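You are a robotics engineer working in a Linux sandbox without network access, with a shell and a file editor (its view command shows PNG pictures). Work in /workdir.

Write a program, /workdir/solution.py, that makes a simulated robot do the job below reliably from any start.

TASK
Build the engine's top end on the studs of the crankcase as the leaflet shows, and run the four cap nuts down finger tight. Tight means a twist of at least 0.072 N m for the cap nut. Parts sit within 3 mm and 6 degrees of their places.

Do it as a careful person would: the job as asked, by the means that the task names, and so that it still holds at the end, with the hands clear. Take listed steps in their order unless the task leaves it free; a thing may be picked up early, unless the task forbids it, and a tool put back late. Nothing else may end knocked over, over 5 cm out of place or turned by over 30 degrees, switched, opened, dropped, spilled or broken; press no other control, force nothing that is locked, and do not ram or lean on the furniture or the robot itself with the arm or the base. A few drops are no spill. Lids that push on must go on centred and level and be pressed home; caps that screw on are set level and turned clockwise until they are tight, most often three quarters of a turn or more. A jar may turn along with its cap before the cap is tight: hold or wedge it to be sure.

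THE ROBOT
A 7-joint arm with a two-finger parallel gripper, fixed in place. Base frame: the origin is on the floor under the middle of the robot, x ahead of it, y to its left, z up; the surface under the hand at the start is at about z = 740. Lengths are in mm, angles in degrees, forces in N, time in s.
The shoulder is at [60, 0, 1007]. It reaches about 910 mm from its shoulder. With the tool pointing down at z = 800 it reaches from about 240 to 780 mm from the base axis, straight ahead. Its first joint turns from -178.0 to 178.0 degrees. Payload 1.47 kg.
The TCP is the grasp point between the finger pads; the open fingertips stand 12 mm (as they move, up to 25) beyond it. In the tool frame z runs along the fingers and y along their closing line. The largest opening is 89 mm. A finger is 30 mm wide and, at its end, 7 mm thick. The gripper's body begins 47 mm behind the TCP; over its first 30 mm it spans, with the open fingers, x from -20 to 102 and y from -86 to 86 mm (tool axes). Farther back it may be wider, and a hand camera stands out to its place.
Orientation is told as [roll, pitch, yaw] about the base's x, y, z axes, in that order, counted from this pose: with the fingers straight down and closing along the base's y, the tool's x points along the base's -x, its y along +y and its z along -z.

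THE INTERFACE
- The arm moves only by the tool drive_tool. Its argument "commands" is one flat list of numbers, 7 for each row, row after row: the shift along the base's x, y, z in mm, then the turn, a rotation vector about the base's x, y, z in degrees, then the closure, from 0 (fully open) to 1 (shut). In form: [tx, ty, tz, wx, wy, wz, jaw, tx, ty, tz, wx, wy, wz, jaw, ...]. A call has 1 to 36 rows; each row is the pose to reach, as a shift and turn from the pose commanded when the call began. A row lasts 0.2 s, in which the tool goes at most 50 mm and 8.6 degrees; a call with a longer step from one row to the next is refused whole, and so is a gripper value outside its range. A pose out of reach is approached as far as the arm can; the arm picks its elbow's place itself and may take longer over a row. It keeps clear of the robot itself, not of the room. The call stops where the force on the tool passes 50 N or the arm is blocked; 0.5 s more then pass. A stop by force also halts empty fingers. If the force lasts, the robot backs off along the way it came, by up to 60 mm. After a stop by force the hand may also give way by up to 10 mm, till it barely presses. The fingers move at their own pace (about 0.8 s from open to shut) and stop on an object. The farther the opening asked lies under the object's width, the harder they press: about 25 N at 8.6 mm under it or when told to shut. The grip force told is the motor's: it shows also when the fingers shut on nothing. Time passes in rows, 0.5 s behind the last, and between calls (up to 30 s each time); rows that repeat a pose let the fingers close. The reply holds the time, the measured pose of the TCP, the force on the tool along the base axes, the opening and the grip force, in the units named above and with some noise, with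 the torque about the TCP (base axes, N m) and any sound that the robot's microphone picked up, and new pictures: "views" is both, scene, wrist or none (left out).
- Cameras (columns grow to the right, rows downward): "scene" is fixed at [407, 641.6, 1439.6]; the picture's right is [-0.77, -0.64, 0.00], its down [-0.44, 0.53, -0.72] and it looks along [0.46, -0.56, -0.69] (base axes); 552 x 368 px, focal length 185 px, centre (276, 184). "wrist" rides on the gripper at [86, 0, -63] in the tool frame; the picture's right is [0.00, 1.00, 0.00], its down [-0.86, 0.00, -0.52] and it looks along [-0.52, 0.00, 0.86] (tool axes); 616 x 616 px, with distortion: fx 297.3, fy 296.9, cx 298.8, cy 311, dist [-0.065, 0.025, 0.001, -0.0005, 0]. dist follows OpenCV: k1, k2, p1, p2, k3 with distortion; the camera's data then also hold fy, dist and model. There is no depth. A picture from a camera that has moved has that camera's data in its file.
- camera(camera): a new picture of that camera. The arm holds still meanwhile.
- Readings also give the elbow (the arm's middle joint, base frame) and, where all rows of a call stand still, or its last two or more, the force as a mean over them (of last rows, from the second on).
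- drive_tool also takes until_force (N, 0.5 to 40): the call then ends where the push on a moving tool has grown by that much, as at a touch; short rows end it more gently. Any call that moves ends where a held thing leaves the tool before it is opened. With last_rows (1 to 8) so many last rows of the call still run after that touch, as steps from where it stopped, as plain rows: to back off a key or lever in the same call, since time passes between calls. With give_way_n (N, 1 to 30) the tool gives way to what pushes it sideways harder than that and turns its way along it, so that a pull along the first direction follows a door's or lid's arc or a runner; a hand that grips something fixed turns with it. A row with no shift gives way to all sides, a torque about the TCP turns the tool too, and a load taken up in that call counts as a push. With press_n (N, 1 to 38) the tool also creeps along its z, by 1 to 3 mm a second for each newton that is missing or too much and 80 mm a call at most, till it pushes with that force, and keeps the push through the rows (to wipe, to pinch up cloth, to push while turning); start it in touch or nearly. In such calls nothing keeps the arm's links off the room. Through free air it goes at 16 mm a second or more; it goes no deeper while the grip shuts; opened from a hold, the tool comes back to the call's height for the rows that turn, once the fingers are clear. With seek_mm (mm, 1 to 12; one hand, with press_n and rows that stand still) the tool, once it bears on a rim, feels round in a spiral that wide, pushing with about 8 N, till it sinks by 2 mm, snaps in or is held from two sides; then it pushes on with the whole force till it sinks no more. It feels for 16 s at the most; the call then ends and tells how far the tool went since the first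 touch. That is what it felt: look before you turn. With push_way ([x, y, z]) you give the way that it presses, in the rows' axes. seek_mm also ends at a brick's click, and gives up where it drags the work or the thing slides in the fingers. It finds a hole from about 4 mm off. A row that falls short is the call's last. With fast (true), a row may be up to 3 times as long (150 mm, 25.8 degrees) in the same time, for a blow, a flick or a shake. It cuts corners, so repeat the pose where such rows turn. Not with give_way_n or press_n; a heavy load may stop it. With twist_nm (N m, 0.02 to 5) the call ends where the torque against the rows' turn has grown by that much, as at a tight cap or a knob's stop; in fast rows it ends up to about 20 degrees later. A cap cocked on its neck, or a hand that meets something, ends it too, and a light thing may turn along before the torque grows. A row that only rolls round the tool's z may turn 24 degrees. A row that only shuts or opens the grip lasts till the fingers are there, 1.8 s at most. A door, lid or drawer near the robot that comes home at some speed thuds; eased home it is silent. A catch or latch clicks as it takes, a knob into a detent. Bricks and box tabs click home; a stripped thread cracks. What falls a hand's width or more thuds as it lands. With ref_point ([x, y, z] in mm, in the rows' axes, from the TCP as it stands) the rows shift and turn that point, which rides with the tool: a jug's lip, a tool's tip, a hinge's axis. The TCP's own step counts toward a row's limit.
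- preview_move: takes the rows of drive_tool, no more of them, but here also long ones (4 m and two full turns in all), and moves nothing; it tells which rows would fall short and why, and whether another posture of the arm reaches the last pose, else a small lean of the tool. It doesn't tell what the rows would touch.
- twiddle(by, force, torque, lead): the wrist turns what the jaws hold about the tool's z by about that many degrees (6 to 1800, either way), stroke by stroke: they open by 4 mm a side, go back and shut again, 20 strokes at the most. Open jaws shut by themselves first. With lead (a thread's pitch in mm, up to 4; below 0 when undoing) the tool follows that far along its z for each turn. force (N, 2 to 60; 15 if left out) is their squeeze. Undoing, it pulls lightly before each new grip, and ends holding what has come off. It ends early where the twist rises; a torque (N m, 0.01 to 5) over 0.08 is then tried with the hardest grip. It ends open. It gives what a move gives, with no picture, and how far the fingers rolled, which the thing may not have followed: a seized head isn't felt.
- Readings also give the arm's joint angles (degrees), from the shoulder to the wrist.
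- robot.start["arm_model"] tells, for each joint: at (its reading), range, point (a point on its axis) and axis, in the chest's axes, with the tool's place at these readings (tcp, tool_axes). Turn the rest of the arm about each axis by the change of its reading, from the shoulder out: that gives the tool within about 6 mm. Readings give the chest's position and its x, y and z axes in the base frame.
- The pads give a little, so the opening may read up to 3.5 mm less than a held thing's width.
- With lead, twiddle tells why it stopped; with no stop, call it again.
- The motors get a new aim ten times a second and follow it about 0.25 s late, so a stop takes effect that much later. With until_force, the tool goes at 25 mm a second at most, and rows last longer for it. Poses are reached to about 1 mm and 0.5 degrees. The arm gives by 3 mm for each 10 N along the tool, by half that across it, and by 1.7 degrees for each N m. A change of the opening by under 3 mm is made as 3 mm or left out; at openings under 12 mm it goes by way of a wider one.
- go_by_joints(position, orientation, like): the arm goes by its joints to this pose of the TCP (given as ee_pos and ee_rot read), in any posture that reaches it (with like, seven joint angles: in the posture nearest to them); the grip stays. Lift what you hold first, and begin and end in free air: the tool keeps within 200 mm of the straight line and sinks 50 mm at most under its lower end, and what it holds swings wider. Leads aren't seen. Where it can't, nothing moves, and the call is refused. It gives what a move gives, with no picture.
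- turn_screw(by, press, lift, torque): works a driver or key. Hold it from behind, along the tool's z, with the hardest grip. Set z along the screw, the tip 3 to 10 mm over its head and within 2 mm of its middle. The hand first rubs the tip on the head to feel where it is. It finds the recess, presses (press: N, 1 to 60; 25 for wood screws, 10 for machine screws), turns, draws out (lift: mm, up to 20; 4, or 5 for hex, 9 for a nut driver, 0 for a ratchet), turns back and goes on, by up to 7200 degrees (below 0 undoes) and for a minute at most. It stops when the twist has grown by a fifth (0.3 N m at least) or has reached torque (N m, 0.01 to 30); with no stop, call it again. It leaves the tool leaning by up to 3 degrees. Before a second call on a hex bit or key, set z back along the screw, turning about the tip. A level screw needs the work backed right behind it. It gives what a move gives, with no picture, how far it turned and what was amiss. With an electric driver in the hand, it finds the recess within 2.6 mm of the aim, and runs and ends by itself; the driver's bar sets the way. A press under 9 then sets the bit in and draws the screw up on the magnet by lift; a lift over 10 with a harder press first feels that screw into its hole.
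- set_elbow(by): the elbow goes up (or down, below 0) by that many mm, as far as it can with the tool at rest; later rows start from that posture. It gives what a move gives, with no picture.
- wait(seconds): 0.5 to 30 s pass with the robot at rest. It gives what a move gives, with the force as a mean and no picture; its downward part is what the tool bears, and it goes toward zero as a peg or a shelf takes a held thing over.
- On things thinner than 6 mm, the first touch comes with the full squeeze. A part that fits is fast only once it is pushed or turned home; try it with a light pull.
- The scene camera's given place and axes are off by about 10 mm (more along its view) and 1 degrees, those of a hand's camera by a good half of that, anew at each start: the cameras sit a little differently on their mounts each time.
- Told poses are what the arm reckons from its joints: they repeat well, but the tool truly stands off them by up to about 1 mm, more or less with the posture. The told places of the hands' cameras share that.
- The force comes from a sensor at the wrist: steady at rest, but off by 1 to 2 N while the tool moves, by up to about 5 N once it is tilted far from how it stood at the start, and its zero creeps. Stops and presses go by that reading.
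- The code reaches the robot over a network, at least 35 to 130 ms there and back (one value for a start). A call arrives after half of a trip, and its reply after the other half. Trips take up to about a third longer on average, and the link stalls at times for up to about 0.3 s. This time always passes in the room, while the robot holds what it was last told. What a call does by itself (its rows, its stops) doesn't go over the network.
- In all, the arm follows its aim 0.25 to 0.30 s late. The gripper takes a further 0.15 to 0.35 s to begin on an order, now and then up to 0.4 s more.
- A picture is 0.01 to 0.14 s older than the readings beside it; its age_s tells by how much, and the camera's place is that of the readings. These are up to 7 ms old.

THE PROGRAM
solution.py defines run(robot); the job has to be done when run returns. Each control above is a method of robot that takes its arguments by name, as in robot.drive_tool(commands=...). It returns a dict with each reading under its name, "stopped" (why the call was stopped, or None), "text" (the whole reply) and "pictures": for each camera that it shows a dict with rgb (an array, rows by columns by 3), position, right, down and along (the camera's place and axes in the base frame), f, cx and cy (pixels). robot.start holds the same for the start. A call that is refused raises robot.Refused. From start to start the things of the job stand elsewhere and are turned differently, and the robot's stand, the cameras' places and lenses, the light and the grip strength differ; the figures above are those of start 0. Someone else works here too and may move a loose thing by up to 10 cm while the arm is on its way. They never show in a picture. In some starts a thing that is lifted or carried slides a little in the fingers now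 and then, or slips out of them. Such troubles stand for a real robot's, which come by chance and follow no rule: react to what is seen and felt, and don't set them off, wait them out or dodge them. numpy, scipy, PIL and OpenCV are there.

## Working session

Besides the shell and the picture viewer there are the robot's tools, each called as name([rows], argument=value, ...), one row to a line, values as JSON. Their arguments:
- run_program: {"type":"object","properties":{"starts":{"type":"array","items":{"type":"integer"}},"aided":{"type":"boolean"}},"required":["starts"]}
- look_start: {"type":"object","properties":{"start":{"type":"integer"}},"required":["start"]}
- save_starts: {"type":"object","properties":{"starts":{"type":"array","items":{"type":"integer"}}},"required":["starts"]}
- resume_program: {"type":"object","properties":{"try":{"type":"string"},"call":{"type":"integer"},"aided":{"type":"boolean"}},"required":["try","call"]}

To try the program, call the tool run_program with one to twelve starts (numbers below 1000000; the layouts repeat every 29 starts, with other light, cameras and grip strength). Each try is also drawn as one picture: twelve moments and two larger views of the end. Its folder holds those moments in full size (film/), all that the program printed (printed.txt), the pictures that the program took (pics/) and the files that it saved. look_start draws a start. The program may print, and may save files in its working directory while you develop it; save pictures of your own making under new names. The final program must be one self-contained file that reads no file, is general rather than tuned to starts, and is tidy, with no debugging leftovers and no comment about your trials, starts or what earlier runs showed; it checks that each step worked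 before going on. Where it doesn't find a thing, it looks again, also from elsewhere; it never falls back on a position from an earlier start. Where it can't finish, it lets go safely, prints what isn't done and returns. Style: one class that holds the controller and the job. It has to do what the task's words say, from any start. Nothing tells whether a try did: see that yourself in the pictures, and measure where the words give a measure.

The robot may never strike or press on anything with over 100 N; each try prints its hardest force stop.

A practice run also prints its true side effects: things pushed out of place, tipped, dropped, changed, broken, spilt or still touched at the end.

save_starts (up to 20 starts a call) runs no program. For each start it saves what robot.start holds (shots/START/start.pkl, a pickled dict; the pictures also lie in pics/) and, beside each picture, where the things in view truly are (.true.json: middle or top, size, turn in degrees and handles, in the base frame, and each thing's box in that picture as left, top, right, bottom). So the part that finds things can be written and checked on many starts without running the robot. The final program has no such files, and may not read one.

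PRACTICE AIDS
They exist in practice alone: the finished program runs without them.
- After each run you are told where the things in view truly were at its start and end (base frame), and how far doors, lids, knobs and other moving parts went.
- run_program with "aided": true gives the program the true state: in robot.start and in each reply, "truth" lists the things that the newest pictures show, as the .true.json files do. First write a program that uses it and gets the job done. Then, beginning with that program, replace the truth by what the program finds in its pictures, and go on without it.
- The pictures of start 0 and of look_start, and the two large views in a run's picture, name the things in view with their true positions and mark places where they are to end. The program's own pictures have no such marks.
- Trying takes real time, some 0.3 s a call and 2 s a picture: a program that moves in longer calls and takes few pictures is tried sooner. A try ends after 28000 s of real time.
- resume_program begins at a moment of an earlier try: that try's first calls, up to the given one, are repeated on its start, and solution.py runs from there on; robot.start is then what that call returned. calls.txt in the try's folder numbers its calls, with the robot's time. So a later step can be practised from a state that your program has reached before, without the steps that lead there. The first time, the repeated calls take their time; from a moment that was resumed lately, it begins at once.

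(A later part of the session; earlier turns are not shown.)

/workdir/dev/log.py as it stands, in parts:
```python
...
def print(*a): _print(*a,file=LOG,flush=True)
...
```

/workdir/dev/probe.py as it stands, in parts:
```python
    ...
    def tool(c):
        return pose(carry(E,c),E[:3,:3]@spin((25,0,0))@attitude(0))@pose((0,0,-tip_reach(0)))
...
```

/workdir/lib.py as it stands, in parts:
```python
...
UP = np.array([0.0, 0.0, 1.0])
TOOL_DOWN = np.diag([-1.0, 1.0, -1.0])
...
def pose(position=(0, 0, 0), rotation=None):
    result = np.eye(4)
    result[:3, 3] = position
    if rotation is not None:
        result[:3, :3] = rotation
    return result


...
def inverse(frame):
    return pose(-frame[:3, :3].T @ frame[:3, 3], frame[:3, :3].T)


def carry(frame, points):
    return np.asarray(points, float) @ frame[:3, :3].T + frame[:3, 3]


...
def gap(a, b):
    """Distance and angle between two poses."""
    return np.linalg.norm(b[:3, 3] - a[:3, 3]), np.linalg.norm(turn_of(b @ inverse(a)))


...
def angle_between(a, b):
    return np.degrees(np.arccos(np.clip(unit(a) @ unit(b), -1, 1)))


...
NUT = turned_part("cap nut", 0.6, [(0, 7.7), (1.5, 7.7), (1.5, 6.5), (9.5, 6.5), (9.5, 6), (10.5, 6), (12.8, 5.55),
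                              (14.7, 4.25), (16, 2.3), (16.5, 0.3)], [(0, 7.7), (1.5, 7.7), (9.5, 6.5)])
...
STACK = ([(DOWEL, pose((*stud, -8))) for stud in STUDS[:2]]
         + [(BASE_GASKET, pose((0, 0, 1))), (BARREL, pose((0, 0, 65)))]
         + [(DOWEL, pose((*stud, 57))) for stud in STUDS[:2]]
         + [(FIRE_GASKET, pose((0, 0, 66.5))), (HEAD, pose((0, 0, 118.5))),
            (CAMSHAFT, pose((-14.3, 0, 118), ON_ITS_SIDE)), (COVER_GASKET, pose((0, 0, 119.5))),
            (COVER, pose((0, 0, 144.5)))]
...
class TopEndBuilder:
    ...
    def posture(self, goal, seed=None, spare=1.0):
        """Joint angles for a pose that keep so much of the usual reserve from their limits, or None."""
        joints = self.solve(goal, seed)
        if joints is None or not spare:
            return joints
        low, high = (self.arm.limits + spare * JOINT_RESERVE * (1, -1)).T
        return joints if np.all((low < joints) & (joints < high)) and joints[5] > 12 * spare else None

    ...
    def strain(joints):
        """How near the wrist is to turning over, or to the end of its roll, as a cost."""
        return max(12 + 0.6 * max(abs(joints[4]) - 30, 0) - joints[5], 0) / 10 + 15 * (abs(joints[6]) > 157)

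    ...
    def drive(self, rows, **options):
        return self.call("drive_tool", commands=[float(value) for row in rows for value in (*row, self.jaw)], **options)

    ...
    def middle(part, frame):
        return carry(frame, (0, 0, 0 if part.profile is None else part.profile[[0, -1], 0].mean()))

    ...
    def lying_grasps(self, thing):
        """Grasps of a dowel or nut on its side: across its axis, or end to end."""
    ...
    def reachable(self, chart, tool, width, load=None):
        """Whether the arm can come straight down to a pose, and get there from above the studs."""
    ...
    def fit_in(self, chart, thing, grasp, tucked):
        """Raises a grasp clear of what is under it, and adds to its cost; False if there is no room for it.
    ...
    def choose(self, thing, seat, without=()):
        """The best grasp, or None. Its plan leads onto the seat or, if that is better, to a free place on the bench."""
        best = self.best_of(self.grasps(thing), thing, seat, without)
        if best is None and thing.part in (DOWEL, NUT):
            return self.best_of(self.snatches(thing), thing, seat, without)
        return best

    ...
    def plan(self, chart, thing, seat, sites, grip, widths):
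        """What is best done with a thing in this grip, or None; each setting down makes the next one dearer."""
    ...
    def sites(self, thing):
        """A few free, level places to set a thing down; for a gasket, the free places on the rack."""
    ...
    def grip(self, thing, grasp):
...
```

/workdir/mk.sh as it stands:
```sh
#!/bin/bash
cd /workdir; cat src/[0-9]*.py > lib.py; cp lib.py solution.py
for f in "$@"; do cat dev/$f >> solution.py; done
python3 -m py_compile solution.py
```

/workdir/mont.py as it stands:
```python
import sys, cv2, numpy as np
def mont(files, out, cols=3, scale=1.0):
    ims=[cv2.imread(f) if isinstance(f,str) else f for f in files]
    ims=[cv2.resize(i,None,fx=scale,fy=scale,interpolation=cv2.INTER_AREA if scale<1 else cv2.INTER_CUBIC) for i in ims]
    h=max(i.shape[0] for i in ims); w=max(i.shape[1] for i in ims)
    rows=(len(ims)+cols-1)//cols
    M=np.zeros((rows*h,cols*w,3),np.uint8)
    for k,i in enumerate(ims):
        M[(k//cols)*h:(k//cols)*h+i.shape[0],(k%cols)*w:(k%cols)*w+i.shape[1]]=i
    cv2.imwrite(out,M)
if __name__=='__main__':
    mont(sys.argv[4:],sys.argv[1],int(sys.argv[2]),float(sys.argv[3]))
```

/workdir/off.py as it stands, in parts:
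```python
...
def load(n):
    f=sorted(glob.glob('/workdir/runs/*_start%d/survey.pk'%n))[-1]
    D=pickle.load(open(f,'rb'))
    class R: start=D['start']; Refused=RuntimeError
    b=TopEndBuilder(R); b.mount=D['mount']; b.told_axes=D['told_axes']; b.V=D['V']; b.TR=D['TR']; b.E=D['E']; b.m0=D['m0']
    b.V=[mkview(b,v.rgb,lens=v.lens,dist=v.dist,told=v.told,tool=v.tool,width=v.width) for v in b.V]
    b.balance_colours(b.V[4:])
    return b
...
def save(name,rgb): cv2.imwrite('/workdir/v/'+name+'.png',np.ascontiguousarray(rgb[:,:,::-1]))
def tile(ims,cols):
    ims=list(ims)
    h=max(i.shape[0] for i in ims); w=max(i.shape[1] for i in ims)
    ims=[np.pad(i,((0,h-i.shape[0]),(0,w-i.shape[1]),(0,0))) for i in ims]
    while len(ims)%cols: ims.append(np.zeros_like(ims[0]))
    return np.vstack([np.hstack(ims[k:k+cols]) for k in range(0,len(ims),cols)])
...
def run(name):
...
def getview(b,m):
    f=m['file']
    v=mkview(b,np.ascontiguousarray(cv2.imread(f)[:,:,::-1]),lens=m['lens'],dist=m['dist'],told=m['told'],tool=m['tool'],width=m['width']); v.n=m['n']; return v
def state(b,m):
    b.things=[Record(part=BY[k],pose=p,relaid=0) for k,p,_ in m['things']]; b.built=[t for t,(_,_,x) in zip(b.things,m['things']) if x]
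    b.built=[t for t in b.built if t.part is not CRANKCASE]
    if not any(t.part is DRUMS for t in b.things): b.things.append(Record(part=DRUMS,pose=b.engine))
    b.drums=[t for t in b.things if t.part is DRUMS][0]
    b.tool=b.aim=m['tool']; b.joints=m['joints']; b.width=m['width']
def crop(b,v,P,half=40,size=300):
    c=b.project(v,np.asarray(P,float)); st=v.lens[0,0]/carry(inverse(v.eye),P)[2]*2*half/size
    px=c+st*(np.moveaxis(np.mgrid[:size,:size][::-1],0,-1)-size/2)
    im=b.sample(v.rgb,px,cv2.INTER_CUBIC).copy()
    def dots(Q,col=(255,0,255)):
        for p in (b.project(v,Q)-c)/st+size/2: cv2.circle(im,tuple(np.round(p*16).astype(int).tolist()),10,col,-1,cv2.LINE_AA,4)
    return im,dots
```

```bash
cd /workdir && ./mk.sh; cat > p1.py <<'EOF'
from off import *
b=run('073_start303')
ms=[m for m in b.M if m['tag']=='confirm' and m['n']>776]
ims=[]
for k,m in enumerate(ms):
    state(b,m)
    t=[t for t in b.things if t.part is NUT and t not in b.built][0]; t.relaid=k
    seat=b.engine@STACK[-1][1]
    print(m['n'],carry(inverse(b.area),t.pose[:3,3]),'axis',t.pose[:3,2],[carry(inverse(b.area),s[:3,3]).round() for s in b.sites(t)])
    g=b.choose(t,seat); print(' cost',g.cost,g.hold,g.tool[:3,2])
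    chart=b.chart([t]); n=0
    for g in sorted(b.lying_grasps(t),key=lambda g:g.cost):
        if g.hold<16 and b.fit_in(chart,t,g,False) and b.posture(g.tool) is not None:
            p=b.plan(chart,t,None,b.sites(t),g.grip,g.widths)
            print('   ',round(g.cost,1),g.tool[:3,2],g.grip[:3,2],p and round(p.cost,1),p and p.rest[:3,2],b.reachable(chart,g.tool,g.opening),b.strain(b.posture(g.tool))); n+=1
            if n>7: break
    i=b.M.index(m)
    for mm in b.M[i-2:i+1]:
        im,dots=crop(b,getview(b,mm),b.middle(NUT,t.pose),40,250); dots(carry(t.pose,NUT.lines[::3,:3])); ims.append(im)
save('a',tile(ims,6))
EOF
python3 p1.py
```

```text
790 [153.67  58.84   6.4 ] axis [-0.79  0.6  -0.14] [array([208.,  -8.,   0.]), array([-116., -136.,   13.]), array([-144.,  -52.,    0.]), array([-120.,  132.,    0.])]
 cost 12.097096761067709 16.5 [ 0.  0. -1.]
    0.0 [ 0.  0. -1.] [-0.99  0.    0.14] 14.0 [ 0.99  0.   -0.14] True 0.0
    2.3 [-0.21  0.16 -0.97] [ 0.92 -0.    0.39] 14.0 [ 0.   -0.99 -0.14] True 0.0
    2.3 [-0.21  0.16 -0.97] [-0.92  0.    0.39] 14.0 [ 0.99  0.   -0.14] True 0.0
    3.5 [ 0.21 -0.16 -0.97] [-0.99  0.   -0.12] 14.0 [-0.    0.99 -0.14] False 0.0
    0.4 [ 0.  0. -1.] [-0.99  0.    0.14] 14.0 [ 0.99  0.   -0.14] True 0.0
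    0.4 [ 0.  0. -1.] [-0.99  0.    0.14] 14.0 [ 0.99  0.   -0.14] True 0.0
    0.7 [ 0.  0. -1.] [-0.99  0.    0.14] 14.0 [ 0.99  0.   -0.14] True 0.0
    0.7 [ 0.  0. -1.] [-0.99  0.    0.14] 14.0 [ 0.99  0.   -0.14] True 0.0
822 [-115.04 -138.08   19.65] axis [-0.07 -0.99 -0.14] [array([ 192., -140.,    0.]), array([-116., -136.,   13.]), array([-144.,  -52.,    0.]), array([-120.,  132.,    0.])]
 cost 18.62025197347005 16.5 [ 0.  0. -1.]
    0.0 [ 0.  0. -1.] [ 0.99 -0.    0.14] 18.7 [-0.35  0.35  0.87] True 15.0
    0.0 [ 0.  0. -1.] [-0.99  0.    0.14] 21.0 [ 0.99  0.   -0.14] True 0.0
    2.0 [-0.02 -0.26 -0.97] [ 0.92 -0.    0.39] 21.0 [ 0.   -0.99 -0.14] True 15.0
    2.0 [-0.02 -0.26 -0.97] [-0.92  0.    0.39] 21.0 [ 0.    0.99 -0.14] True 0.0
    0.4 [ 0.  0. -1.] [ 0.99 -0.    0.14] 21.0 [-0.99 -0.   -0.14] True 15.0
    0.4 [ 0.  0. -1.] [ 0.99 -0.    0.14] 18.0 [-0.35  0.35  0.87] True 15.0
    0.4 [ 0.  0. -1.] [-0.99  0.    0.14] 21.0 [ 0.99  0.   -0.14] True 0.0
    0.4 [ 0.  0. -1.] [-0.99  0.    0.14] 21.0 [ 0.99  0.   -0.14] True 0.0
851 [-117.44 -129.68   19.65] axis [ 0.7   0.7  -0.14] [array([ 192., -128.,    0.]), array([-116., -136.,   13.]), array([-144.,  -52.,    0.]), array([-120.,  132.,    0.])]
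 cost 25.62025197347005 16.5 [ 0.  0. -1.]
    0.4 [ 0.  0. -1.] [ 0.99 -0.    0.14] 25.7 [-0.35  0.35  0.87] True 0.0
    0.0 [ 0.  0. -1.] [-0.99  0.    0.14] 28.0 [ 0.99  0.   -0.14] True 15.0
    5.0 [-0.18 -0.18 -0.97] [ 0.99 -0.   -0.12] 23.3 [-0.24  0.24  0.94] True 0.0
    2.4 [-0.18 -0.18 -0.97] [-0.99  0.   -0.12] 28.0 [-0.    0.99 -0.14] True 15.0
    0.8 [ 0.  0. -1.] [ 0.99 -0.    0.14] 28.0 [-0.99 -0.   -0.14] True 0.0
    1.6 [ 0.  0. -1.] [ 0.99 -0.    0.14] 25.0 [-0.35  0.35  0.87] True 0.0
    0.4 [ 0.  0. -1.] [-0.99  0.    0.14] 28.0 [ 0.99  0.   -0.14] True 15.0
    0.4 [ 0.  0. -1.] [-0.99  0.    0.14] 28.0 [ 0.99  0.   -0.14] True 15.0
891 [-112.48 -125.1    18.93] axis [ 0.61  0.78 -0.14] [array([ 192., -124.,    0.]), array([-116., -136.,   13.]), array([-144.,  -52.,    0.]), array([-120.,  132.,    0.])]
 cost 32.54446614583333 15.4 [ 0.  0. -1.]
    0.4 [ 0.  0. -1.] [0.99 0.   0.14] 32.7 [-0.35  0.35  0.87] True 0.0
    0.0 [ 0.  0. -1.] [-0.99 -0.    0.14] 35.0 [ 0.99 -0.   -0.14] True 15.0
    2.9 [-0.16 -0.2  -0.97] [ 0.99  0.   -0.12] 30.3 [-0.24  0.24  0.94] True 0.0
    2.9 [-0.16 -0.2  -0.97] [-0.99 -0.   -0.12] 35.0 [ 0.    0.99 -0.14] True 15.0
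    0.8 [ 0.  0. -1.] [0.99 0.   0.14] 35.0 [-0.99  0.   -0.14] True 0.0
    0.8 [ 0.  0. -1.] [0.99 0.   0.14] 32.0 [-0.35  0.35  0.87] True 0.0
    0.4 [ 0.  0. -1.] [-0.99 -0.    0.14] 35.0 [ 0.99 -0.   -0.14] True 15.0
    0.4 [ 0.  0. -1.] [-0.99 -0.    0.14] 35.0 [ 0.99 -0.   -0.14] True 15.0
```

View /workdir/v/a.png

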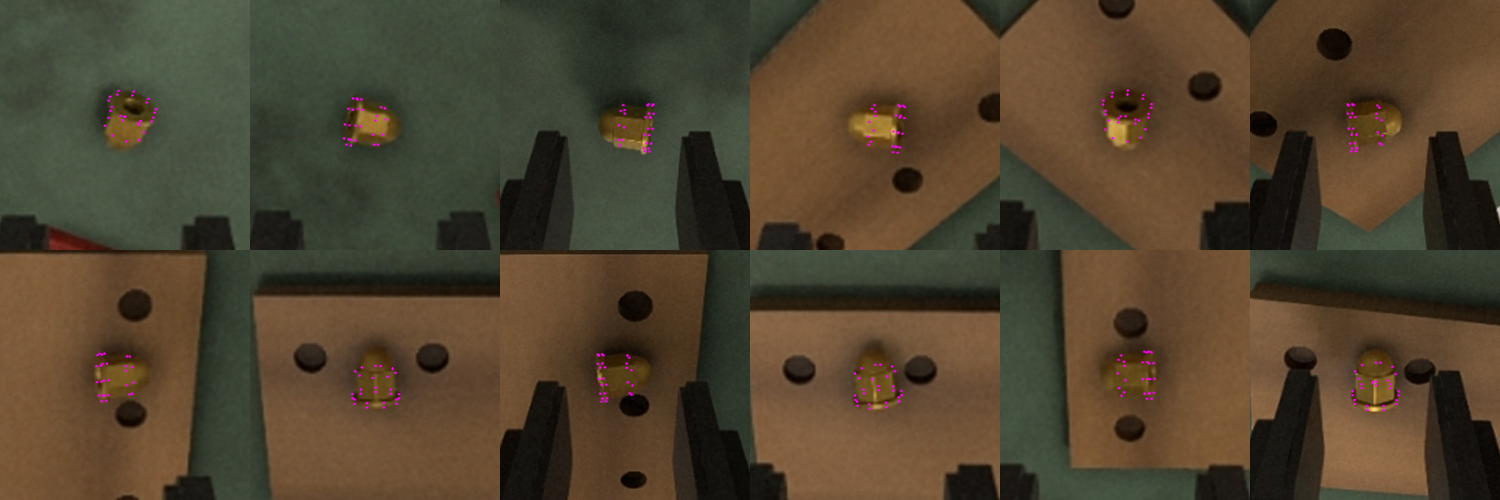

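```bash
cd /workdir && cat > p1.py <<'EOF'
from off import *
import os,re
for d in sorted(glob.glob('runs/0[567]*_start*')):
    if not os.path.exists(d+'/meta.pk') or not os.path.exists(d+'/log.txt'): continue
    try: M=pickle.load(open(d+'/meta.pk','rb'))['meta']
    except Exception: continue
    L=[l for l in open(d+'/log.txt') if not l.startswith('      #')]
    lines={}
    for l in open(d+'/moves.txt'):
        m=re.match(r'(\d+) drive.*? t ([\d.]+) (\[.*?\]) (\[.*?\]) F (\[.*?\]) w ([\d.]+)',l)
        if m: lines[int(m[1])]=m
    for k,m in enumerate(M[:-3]):
        if m['tag']=='confirm' and m['info'][0]=='cap nut' and M[k+1]['tag']=='locate' and M[k+1]['info'][0]=='cap nut':
            before=m['info'][1]; rest=M[k+1]['info'][1]
            if gap(before,rest)[0]<0.5: continue
            nxt=next((x for x in M[k+2:k+9] if x['tag']=='confirm'),None)
            if nxt is None or nxt['info'][0]!='cap nut' or gap(nxt['info'][1],rest)[0]>60: continue
            held=[lines[n] for n in range(m['n'],M[k+1]['n']) if n in lines and 9<float(lines[n][6])<19]
            if not held: continue
            h=held[-1]; T=Rotation.from_euler('xyz',eval(h[4]),degrees=True).as_matrix()@TOOL_DOWN
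            print(d[5:],m['n'],'before %3.0f rest %3.0f z%3.0f -> %3.0f'%(angle_between(before[:3,2],UP),angle_between(rest[:3,2],UP),rest[2,3]-740,angle_between(nxt['info'][1][:3,2],UP)),'w',h[6],'lean %3.0f roll %3.0f'%(-np.degrees(np.arcsin(T[2,0])),np.degrees(np.arcsin(T[2,1]))),'tcp %.0f'%(eval(h[3])[2]-rest[2,3]),'moved %.0f'%gap(nxt['info'][1],rest)[0])
EOF
python3 p1.py | awk '$4>5 || $6>5 || $(NF-10)>5' | sort -k6,6n | cut -c1-130 | awk '{print}' | grep -v "before   0 rest   0.*->   0" 
```

```text
054_start172 795 before  33 rest   0 z  0 ->   0 w 14.1 lean   8 roll  -7 tcp 31 moved 1
054_start183 545 before  98 rest   0 z -1 ->   0 w 15.2 lean -68 roll   0 tcp 37 moved 1
062_start245 809 before  33 rest   0 z 14 ->   0 w 11.9 lean  45 roll  -4 tcp 30 moved 2
060_start207 644 before  98 rest  10 z  1 ->  98 w 15.2 lean -63 roll   0 tcp 23 moved 18
060_start217 727 before  98 rest  10 z  1 ->  98 w 15.6 lean  33 roll   0 tcp 28 moved 20
062_start259 849 before  33 rest  10 z  1 ->   0 w 13.6 lean   3 roll  18 tcp 30 moved 2
064_start277 775 before  98 rest  10 z  1 ->   0 w 18.0 lean  33 roll   0 tcp 28 moved 8
064_start284 846 before  98 rest  10 z  1 ->  98 w 16.7 lean  -7 roll -63 tcp 35 moved 60
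073_start294 634 before  98 rest  10 z  1 ->  98 w 15.6 lean -63 roll  -0 tcp 24 moved 20
073_start303 693 before  33 rest  10 z  1 ->   0 w 12.0 lean  35 roll   1 tcp 33 moved 2
073_start304 843 before  98 rest  10 z  1 ->  98 w 15.6 lean  33 roll   0 tcp 28 moved 13
050_start158 892 before  98 rest  20 z  3 ->   0 w 12.0 lean -63 roll   0 tcp 22 moved 8
050_start20 742 before  98 rest  20 z  3 ->   0 w 15.2 lean -63 roll   0 tcp 22 moved 5
050_start23 762 before  98 rest  20 z 15 ->  98 w 17.3 lean   2 roll  77 tcp 35 moved 54
050_start23 800 before  98 rest  20 z 15 ->  98 w 18.7 lean   0 roll  78 tcp 36 moved 28
050_start26 1180 before  98 rest  20 z  3 ->  98 w 15.7 lean  33 roll   0 tcp 27 moved 7
050_start26 1242 before  98 rest  20 z  3 ->   0 w 15.7 lean -63 roll   0 tcp 23 moved 7
050_start28 952 before  98 rest  20 z  3 ->   0 w 15.1 lean -63 roll  -0 tcp 23 moved 8
054_start171 1088 before  98 rest  20 z 17 ->   0 w 15.2 lean -63 roll   0 tcp 22 moved 4
054_start171 916 before  98 rest  20 z  3 ->   0 w 15.5 lean  33 roll   0 tcp 27 moved 6
054_start172 1043 before  98 rest  20 z 16 ->   0 w 15.2 lean -78 roll  -0 tcp 31 moved 5
054_start175 880 before  98 rest  20 z  3 ->  98 w 15.1 lean -63 roll  -0 tcp 22 moved 6
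054_start175 911 before  98 rest  20 z  3 ->  98 w 15.1 lean -63 roll  -0 tcp 23 moved 17
054_start175 948 before  98 rest  20 z  3 ->   0 w 15.1 lean -63 roll   0 tcp 23 moved 4
054_start183 787 before  33 rest  20 z  3 ->   0 w 14.1 lean -11 roll   7 tcp 27 moved 4
060_start207 685 before  98 rest  20 z  3 ->   0 w 15.6 lean -63 roll   0 tcp 23 moved 10
060_start207 871 before  98 rest  20 z  3 ->   0 w 15.2 lean -63 roll   0 tcp 23 moved 10
060_start207 961 before  98 rest  20 z  3 ->   0 w 15.2 lean -63 roll  -0 tcp 23 moved 4
060_start209 743 before  98 rest  20 z 17 ->   0 w 17.3 lean   3 roll -77 tcp 33 moved 42
060_start211 855 before  98 rest  20 z  3 ->   0 w 15.2 lean -63 roll   0 tcp 23 moved 3
060_start213 848 before  98 rest  20 z  3 ->   0 w 15.1 lean -63 roll   0 tcp 23 moved 4
060_start215 824 before  98 rest  20 z 16 ->   0 w 15.7 lean  43 roll   0 tcp 26 moved 5
062_start233 1097 before  98 rest  20 z  3 ->   0 w 15.1 lean -63 roll   0 tcp 22 moved 8
062_start258 880 before  98 rest  20 z  3 ->   0 w 17.8 lean  33 roll  -0 tcp 27 moved 5
062_start259 975 before  98 rest  20 z  3 ->   0 w 15.6 lean -63 roll  -0 tcp 22 moved 3
064_start273 1008 before  98 rest  20 z  3 ->   0 w 15.6 lean -63 roll   0 tcp 23 moved 9
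064_start273 967 before  98 rest  20 z  3 ->  98 w 15.2 lean -63 roll   0 tcp 23 moved 12
064_start281 735 before  98 rest  20 z  3 ->   0 w 15.2 lean -63 roll   0 tcp 23 moved 13
064_start284 886 before  98 rest  20 z 14 ->  98 w 18.6 lean   0 roll  78 tcp 36 moved 7
064_start287 720 before  98 rest  20 z  3 ->  98 w 15.6 lean  33 roll   0 tcp 27 moved 52
064_start287 985 before  98 rest  20 z  3 ->   0 w 15.2 lean -63 roll  -0 tcp 23 moved 3
064_start289 777 before  98 rest  20 z  3 ->   0 w 15.1 lean -63 roll  -0 tcp 22 moved 7
073_start291 790 before  98 rest  20 z  3 ->   0 w 15.2 lean -63 roll   0 tcp 22 moved 9
073_start294 673 before  98 rest  20 z  3 ->   0 w 15.3 lean -63 roll  -0 tcp 23 moved 3
073_start294 824 before  98 rest  20 z  3 ->   0 w 15.3 lean -63 roll  -0 tcp 23 moved 3
073_start294 907 before  98 rest  20 z 16 ->  98 w 17.1 lean   0 roll  78 tcp 34 moved 25
073_start294 992 before  98 rest  20 z  3 ->   0 w 15.6 lean -63 roll  -0 tcp 23 moved 9
073_start295 1357 before  98 rest  20 z  3 ->   0 w 15.6 lean -63 roll  -0 tcp 23 moved 3
073_start298 1156 before  98 rest  20 z  3 ->   0 w 15.6 lean -63 roll  -0 tcp 22 moved 16
073_start298 957 before  98 rest  20 z  3 ->   0 w 15.1 lean -63 roll   0 tcp 22 moved 5
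073_start303 822 before  98 rest  20 z 15 ->  98 w 16.8 lean   0 roll  78 tcp 34 moved 8
073_start303 851 before  98 rest  20 z 15 ->  98 w 17.2 lean  -0 roll  78 tcp 34 moved 13
073_start304 750 before  98 rest  20 z 16 ->   0 w 14.1 lean -78 roll  -2 tcp 31 moved 4
050_start158 781 before  98 rest  30 z 17 ->  98 w 17.1 lean   0 roll -68 tcp 25 moved 25
050_start158 820 before  98 rest  30 z  4 ->  98 w 15.1 lean -68 roll  -0 tcp 28 moved 15
050_start22 923 before  98 rest  30 z 16 ->   0 w 15.3 lean -68 roll  -0 tcp 20 moved 5
050_start23 840 before  98 rest  30 z 16 ->   0 w 15.1 lean -68 roll  -0 tcp 20 moved 5
050_start25 744 before  98 rest  30 z  4 ->  98 w 14.7 lean -68 roll  -0 tcp 27 moved 7
050_start25 781 before  98 rest  30 z  4 ->  98 w 15.3 lean -68 roll   0 tcp 27 moved 8
050_start25 811 before  98 rest  30 z  4 ->   0 w 15.3 lean -68 roll   0 tcp 27 moved 6
050_start26 1210 before  98 rest  30 z  4 ->  98 w 15.7 lean -68 roll  -0 tcp 27 moved 7
050_start27 910 before  98 rest  30 z 16 ->   0 w 15.2 lean -68 roll   0 tcp 20 moved 7
054_start172 943 before  98 rest  30 z 17 ->  98 w 15.2 lean -68 roll   0 tcp 20 moved 6
054_start189 909 before  98 rest  30 z  4 ->   0 w 12.0 lean  10 roll -63 tcp 32 moved 27
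060_start207 767 before  98 rest  30 z  4 ->  98 w 17.2 lean  -0 roll -68 tcp 36 moved 17
060_start207 837 before  98 rest  30 z  4 ->  98 w 17.2 lean  -0 roll  68 tcp 35 moved 12
060_start211 776 before  98 rest  30 z  4 ->   0 w 15.5 lean -68 roll  -0 tcp 27 moved 7
060_start217 770 before  98 rest  30 z 16 ->   0 w 15.2 lean -68 roll   0 tcp 20 moved 6
060_start217 891 before  98 rest  30 z 16 ->   0 w 15.6 lean -68 roll   0 tcp 20 moved 5
062_start245 707 before  98 rest  30 z 18 ->  98 w 17.3 lean  -0 roll -68 tcp 25 moved 5
064_start273 926 before  98 rest  30 z  4 ->  98 w 15.2 lean -68 roll  -0 tcp 27 moved 33
064_start278 1107 before  98 rest  30 z 18 ->   0 w 15.1 lean -68 roll  -0 tcp 20 moved 6
064_start283 1372 before  98 rest  30 z  4 ->  98 w 17.3 lean   0 roll  68 tcp 36 moved 16
064_start283 1462 before  98 rest  30 z  4 ->  98 w 15.7 lean -53 roll   0 tcp 24 moved 52
064_start283 1506 before  98 rest  30 z 17 ->  98 w 15.7 lean -68 roll   0 tcp 20 moved 7
064_start283 1547 before  98 rest  30 z 17 ->  98 w 15.7 lean -68 roll  -0 tcp 20 moved 8
064_start283 1581 before  98 rest  30 z 17 ->   0 w 15.7 lean -68 roll   0 tcp 20 moved 7
064_start284 915 before  98 rest  30 z 16 ->   0 w 15.2 lean -68 roll   0 tcp 21 moved 5
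064_start286 751 before  98 rest  30 z  4 ->  98 w 15.1 lean -68 roll  -0 tcp 27 moved 11
064_start286 784 before  98 rest  30 z  4 ->  98 w 15.5 lean -68 roll   0 tcp 27 moved 47
064_start287 755 before  98 rest  30 z  4 ->  98 w 15.2 lean -68 roll  -0 tcp 27 moved 4
064_start287 792 before  98 rest  30 z  4 ->  98 w 15.2 lean -68 roll   0 tcp 27 moved 6
064_start287 825 before  98 rest  30 z  4 ->  98 w 15.2 lean -68 roll  -0 tcp 27 moved 7
064_start287 857 before  98 rest  30 z  4 ->  98 w 15.2 lean -68 roll  -0 tcp 27 moved 10
064_start287 888 before  98 rest  30 z  4 ->  98 w 15.2 lean -68 roll   0 tcp 27 moved 9
064_start287 920 before  98 rest  30 z  4 ->  98 w 15.2 lean -68 roll   0 tcp 27 moved 6
064_start287 951 before  98 rest  30 z  4 ->  98 w 15.2 lean -68 roll   0 tcp 27 moved 9
073_start291 913 before  98 rest  30 z  4 ->   0 w 15.2 lean -68 roll  -0 tcp 27 moved 5
073_start294 950 before  98 rest  30 z  4 ->  98 w 15.6 lean -68 roll   0 tcp 27 moved 6
073_start298 1079 before  98 rest  30 z  4 ->   0 w 15.1 lean -68 roll   0 tcp 27 moved 8
073_start303 790 before  98 rest  30 z 17 ->  98 w 17.2 lean  -0 roll -68 tcp 25 moved 5
073_start304 884 before  98 rest  30 z 17 ->   0 w 15.6 lean -68 roll   0 tcp 20 moved 6
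054_start172 759 before  98 rest  33 z  2 ->  33 w 15.2 lean -68 roll  -0 tcp 36 moved 1
050_start158 858 before  98 rest  98 z 14 ->  98 w 15.7 lean -63 roll   0 tcp 12 moved 1
060_start207 805 before  98 rest  98 z  8 ->  98 w 15.2 lean -68 roll  -0 tcp 23 moved 1
060_start211 739 before  98 rest  98 z  8 ->  98 w 15.2 lean -68 roll  -0 tcp 23 moved 1
060_start217 856 before  98 rest  98 z  8 ->  98 w 15.6 lean -15 roll   0 tcp 26 moved 1
073_start296 931 before  98 rest  98 z  8 ->  98 w 15.6 lean  15 roll   0 tcp 23 moved 1
073_start298 1046 before  98 rest  98 z  8 ->  98 w 15.6 lean -68 roll  -0 tcp 23 moved 0
054_start175 847 before 180 rest 120 z 11 ->  98 w 15.1 lean -60 roll  -0 tcp 19 moved 7
062_start233 1056 before 180 rest 120 z 11 ->  98 w 15.1 lean -60 roll   1 tcp 18 moved 9
073_start291 880 before 180 rest 120 z 11 ->  98 w 15.2 lean -60 roll  -0 tcp 19 moved 8
```

```bash
cd /workdir; cat src/05_parts.py; wc -l src/*.py
```

```text
def stroke(vertices, z=0.0):
    """Points and tangents along a line of (x, y) vertices."""
    vertices = np.c_[vertices, np.full(len(vertices), z)]
    pieces = []
    for start, end in zip(vertices, vertices[1:]):
        count = int(np.linalg.norm(end - start) / 2.5) + 1
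        parts = (np.arange(count)[:, None] + 0.5) / count
        pieces.append(np.c_[start + parts * (end - start), np.tile(unit(end - start), (count, 1))])
    return np.vstack(pieces)


def ring(x, y, radius, z=0.0):
    angles = np.linspace(0, 2 * np.pi, int(2 * radius) + 12, endpoint=False)
    cos, sin, zero = np.cos(angles), np.sin(angles), np.zeros_like(angles)
    return np.c_[x + radius * cos, y + radius * sin, z + zero, -sin, cos, zero]


def both_sides(vertices, z=0.0):
    return [stroke(np.multiply(vertices, (1, side)), z) for side in (1, -1)]


def window(left, right, half):
    return both_sides([(left, 0), (left, half - 2), (left + 2, half), (right - 2, half), (right, half - 2), (right, 0)])


def box(left, right, half, top=0.0, y=0.0, depth=0.0):
    return corners((left, y - half, top - depth), (right, y + half, top))


def prism_of(lines, top, bottom):
    outline = cv2.convexHull(np.float32(np.vstack(lines)[:, :2]))
    return np.array([(x, y, z) for x, y in cv2.approxPolyDP(outline, 0.7, True)[:, 0] for z in (top, bottom)])


def flat_part(name, height, lines, solids, tint=None):
    """A part known by the lines of its top face. A solid is a convex outline followed by its openings."""
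    return Record(name=name, height=height, lines=np.vstack(lines), solids=solids, tint=tint, profile=None, least=0.5)


def turned_part(name, least, profile, rims):
    """A part known by its (z, radius) profile and the rims that show; its origin is on its axis."""
    profile = np.array(profile, float)
    cloud = np.vstack([ring(0, 0, radius, z) for z, radius in profile])[:, :3]
    return Record(name=name, height=profile[-1, 0], lines=np.vstack([ring(0, 0, radius, z) for z, radius in rims]),
                  solids=[[cloud]], tint=None, profile=profile, least=least)


def gasket(name, height, openings, lines, tint):
    outlines = [np.vstack(outline)[:, :3] for outline in [RIM] + openings]
    return flat_part(name, height, RIM + WIDE_HOLES + sum(openings, lines), [outlines], tint)


DECK, PISTON_TOP, STUD_TIP = 100.0, 39.0, 153.5
STUDS = np.array([(28.0, 27.0), (-28.0, -27.0), (28.0, -27.0), (-28.0, 27.0)])
RIM = both_sides([(-63.1, 0), (-62.1, 23.8), (-58.2, 27.2), (-50.5, 28.1), (-43.4, 31), (-34.4, 36.3), (-15, 37.1),
                  (15, 37.1), (34.5, 35.9), (37.3, 32.4), (38.3, 0)])
RIM_BAND = np.vstack(RIM)[:, :3] * (0.94, 0.91, 1) - (0.7, 0, 0)
TUNNEL = window(-55.7, -42.2, 20.6)
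WIDE_HOLES = [ring(x, y, 5.1) for x, y in STUDS]
HOLES = [ring(x, y, 3.5) for x, y in STUDS]
BOSSES = [ring(x, y, 8.0) for x, y in STUDS]
RAILS = (-135, -89, -23, 23, 89, 135)

BASE_GASKET = gasket("base gasket", 1.0, [TUNNEL, [ring(0, 0, 28.2)]], [], (-0.35, 0.3))
FIRE_GASKET = gasket("fire ring gasket", 1.5, [TUNNEL, [ring(0, 0, 25.2)]], [ring(0, 0, 28.5)], (0.07, 0.05))
COVER_GASKET = gasket("cover gasket", 1.0, [window(-55.7, 28, 18.6)], [], (0.72, 0.75))
BARREL = flat_part("barrel", 76.0, RIM + TUNNEL + WIDE_HOLES[:2] + HOLES[2:] + [ring(0, 0, 25.0)],
                   [[box(-63, 47.5, 46, depth=76)]])
HEAD = flat_part("head", 52.0,
                 RIM + HOLES + both_sides([(-56, 0), (-56, 16.7), (-54, 18.7), (-38, 18.7), (-38, 13)])
                 + both_sides([(-28, 13), (-28, 18.7), (16, 18.7), (16, 13)]) + both_sides([(27.7, 0), (27.7, 16)]),
                 [[box(-63, 47.5, 46, depth=52), box(-27, 15, 18.7)], [box(-27, 15, 18.7, -19.5)]])
COVER = flat_part("cover", 25.0,
                  [boss[np.abs(boss[:, 1]) > 22] for boss in BOSSES] + HOLES
                  + both_sides([(-58.4, 0), (-58.4, 21.5), (-35, 21.5)]) + both_sides([(-21, 21.5), (21, 21.5)])
                  + both_sides([(31.5, 0), (31.5, 19)]),
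                  [[box(-63, 38, 37, -21, depth=4)], [box(-59, 32, 22)]] + [[boss[:, :3]] for boss in BOSSES])
BLOCK = flat_part("block", 12.0,
                  both_sides([(-145, 0), (-145, 42), (145, 42), (145, 0)])
                  + [ring(x, 20, 5.1) for x in (-128, -88, -48, -8)],
                  [[box(-145, 145, 42)]] + [[box(x - 5, x + 5, 3.5, 7, y)] for x in (62, 116) for y in (-11, 11)])
RACK = flat_part("rack", 12.0,
                 [stroke([(side * 52, y - 4), (side * 66, y - 4), (side * 66, y + 4), (side * 52, y + 4)])
                  for y in RAILS for side in (-1, 1)]
                 + [stroke([(x, -130), (x, 130)], -6) for x in (-64, -54, 54, 64)],
                 [[box(-66, 66, 4, 0, y)] for y in RAILS] + [[box(x - 5, x + 5, 139, -5)] for x in (-59, 59)])
CASE_BODY = (-66, 52, 55, 81)
CASE_BLOCKS = ((-100, 88, 72, 8), (-13, 2, 69, 43), (-60, 50, 62, 50), CASE_BODY, (-66, 44, 43, 91), (-64, 39, 38, DECK))
CASE_POSTS = ([(x, y, 7.5, 14) for x in (-88, 76) for y in (-60, 60)] + [(x, y, 3, DECK + STUD_TIP) for x, y in STUDS]
              + [(0, 0, 25, DECK + PISTON_TOP)])
CRANKCASE = flat_part("crankcase", DECK, RIM + TUNNEL + [ring(0, 0, 25.0, PISTON_TOP)],
                      [[box(left, right, half, top - DECK)] for left, right, half, top in CASE_BLOCKS]
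                      + [[ring(x, y, radius, top - DECK)[:, :3]] for x, y, radius, top in CASE_POSTS])
DRUM_SIZES, DRUM_AXIS = ((52, 74, 34), (-88, -66, 38), (-93, -88, 9)), -50.0
DRUMS = flat_part("the crankcase's round ends", 0.0, RIM,
                  [[box(left, right, radius * bearing(angle)[0], DRUM_AXIS + radius * bearing(angle + 15)[1])]
                   for left, right, radius in DRUM_SIZES for angle in range(0, 90, 15)])
FIXTURES = (CRANKCASE, DRUMS, BLOCK, RACK)
DOWEL = turned_part("dowel", 0.35, [(0, 5), (16, 5)], [(0, 5), (16, 5), (16, 3.4), (0, 3.4)])
NUT = turned_part("cap nut", 0.6, [(0, 7.7), (1.5, 7.7), (1.5, 6.5), (9.5, 6.5), (9.5, 6), (10.5, 6), (12.8, 5.55),
                              (14.7, 4.25), (16, 2.3), (16.5, 0.3)], [(0, 7.7), (1.5, 7.7), (9.5, 6.5)])
CAMSHAFT = turned_part("camshaft", 0.35, [(-39, 15.5), (-34, 15.5), (-34, 7), (-23, 7), (-23, 13), (-15, 13), (-15, 7),
                                    (-5, 7), (-5, 10), (5, 10), (5, 7), (13, 7), (13, 10), (23, 10), (23, 7), (31, 7),
                                    (31, 13), (39, 13)],
                       [(-39, 15.5), (-34, 15.5), (-23, 13), (-15, 13), (-5, 10), (5, 10), (13, 10), (23, 10),
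                        (31, 13), (39, 13)])
SPROCKET = np.vstack([ring(0, 0, radius, -36.5)[:, :3] for radius in (10, 13)])
END_FOR_END = pose((0, 0, 16), TOOL_DOWN)
GASKETS, CASTINGS = (BASE_GASKET, FIRE_GASKET, COVER_GASKET), (BARREL, HEAD, COVER)
STACK = ([(DOWEL, pose((*stud, -8))) for stud in STUDS[:2]]
         + [(BASE_GASKET, pose((0, 0, 1))), (BARREL, pose((0, 0, 65)))]
         + [(DOWEL, pose((*stud, 57))) for stud in STUDS[:2]]
         + [(FIRE_GASKET, pose((0, 0, 66.5))), (HEAD, pose((0, 0, 118.5))),
            (CAMSHAFT, pose((-14.3, 0, 118), ON_ITS_SIDE)), (COVER_GASKET, pose((0, 0, 119.5))),
            (COVER, pose((0, 0, 144.5)))]
         + [(NUT, pose((*stud, 144.5))) for stud in STUDS])
STRIPS = {BASE_GASKET: (10, 9), FIRE_GASKET: (13, 12), COVER_GASKET: (10, 18.5)}
TOUCH_SPOTS = {COVER: [(-45, 0, 0), (-12, 0, 0), (20, 0, 0)], BARREL: [(0, -31, 0), (0, 31, 0), (32, 0, 0), (-34, 0, 0)],
               HEAD: [(0, -28, 0), (0, 28, 0), (33, 0, 0)]}
DRAG_PRESS = {BARREL: 20, HEAD: 20, COVER: 9}
METALS = {NUT: brass_of, DOWEL: steel_of, **dict.fromkeys(CASTINGS, casting_of)}
FINS = both_sides([(-63, 0), (-62, 25), (-58, 35), (-51, 41), (-38, 45), (0, 46), (43, 45), (47, 40), (47.5, 0)])
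HULLS = {BARREL: [prism_of(RIM, 0, -64), prism_of(FINS, -4, -60), prism_of([ring(0, 0, 28)], -64, -76)],
         HEAD: [prism_of(RIM, 0, -52), prism_of(FINS, -11, -49)],
         COVER: [prism_of(RIM, -21, -25), box(-59, 32, 22, depth=21)] + [prism_of([boss], 0, -21) for boss in BOSSES]}
UNDERSIDES = {BARREL: [((0, 0, -71), way, 72, 56) for way in (0, 90)], HEAD: [((-59.4, 0, -45), 90, 14, 7.4)],
              COVER: [((-59.4, 0, -22), 90, 22, 7.4)]}
TOPPLES = [spin(turn) for turn in ((90, 0, 0), (-90, 0, 0), (0, 90, 0), (0, -90, 0), (180, 0, 0), (0, 0, 0))]
NUT_LYING, NUT_LEANING = 98.0, 33.0
RESTS = {NUT: {0: 0, 10: 0.3, 20: 1, 30: 2.5, NUT_LYING: 7, 80: 8, 120: 8},
         DOWEL: {0: 0, 10: 1, 18: 3, 90: 7}, CAMSHAFT: {90: 0}}
LEAFLET_LEAN, LEAFLET_HEIGHT = 26.0, 270.0
MARGINS, CRAMPED = (1, 3, 6, 10, 16, 24), (3.0, 1.2, 0.4, 0.0)
BOWL = np.vstack([ring(0, 0, np.sin(angle), -np.cos(angle))[:, :3] for angle in np.radians([10, 30, 50, 70, 90])])
FOREARM = np.array([(0, 28), (0, 62), (45, 20), (45, 60), (90, 15), (90, 55), (135, 30), (180, 8), (225, 0), (270, 0)]
                   + [(along, -8) for along in (0, 30, 60, 90, 135, 180)])
JOINT_RESERVE = np.array([(57, 57), (10, 10), (10, 10), (18, 15), (15, 15), (10, 10), (0, 0)])
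TALLEST, CRUISE, CEILING, FARTHEST = 85.0, 310.0, 440.0, 930.0
HOVER, SLANT_IN, WITHDRAWAL, DOWEL_FALL = 22.0, 35.0, 60.0, 26.0
DETOUR, AWKWARD = 7.0, 25.0
ASKEW, TOPPLED = 12.0, 55.0
NUT_TWIST = 0.12
PRESSING_WIDTH, ARM_GIVE = 65.0, 0.15
AREA, SEARCHED = np.array([560, 460]), np.array([400, 320])


@functools.cache
def bulk(part):
    """Points all over a part's outside, or over the box that holds it."""
    cloud = np.vstack([solid[0] for solid in part.solids])
    if part.profile is not None:
        return cloud
    low, high = cloud.min(0), cloud.max(0)
    xs, ys = (np.linspace(a, b, int((b - a) / 12) + 2) for a, b in zip(low[:2], high))
    return np.array(list(itertools.product(xs, ys, (-part.height, 0))))


def tilted(thing, least):
    """Whether a thing is a casting that is tilted by more than so much."""
    return thing.part in CASTINGS and angle_between(thing.pose[:3, 2], UP) > least
   217 src/00_head.py
   161 src/05_parts.py
    32 src/10_init.py
   137 src/20_motion.py
   126 src/30_camera.py
    90 src/40_edges.py
    98 src/45_relief.py
   305 src/50_finding.py
    45 src/52_toppled.py
   118 src/55_travel.py
   184 src/57_looking.py
   348 src/60_grasps.py
   188 src/65_dragging.py
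   182 src/70_handling.py
   181 src/80_job.py
  2412 total
```

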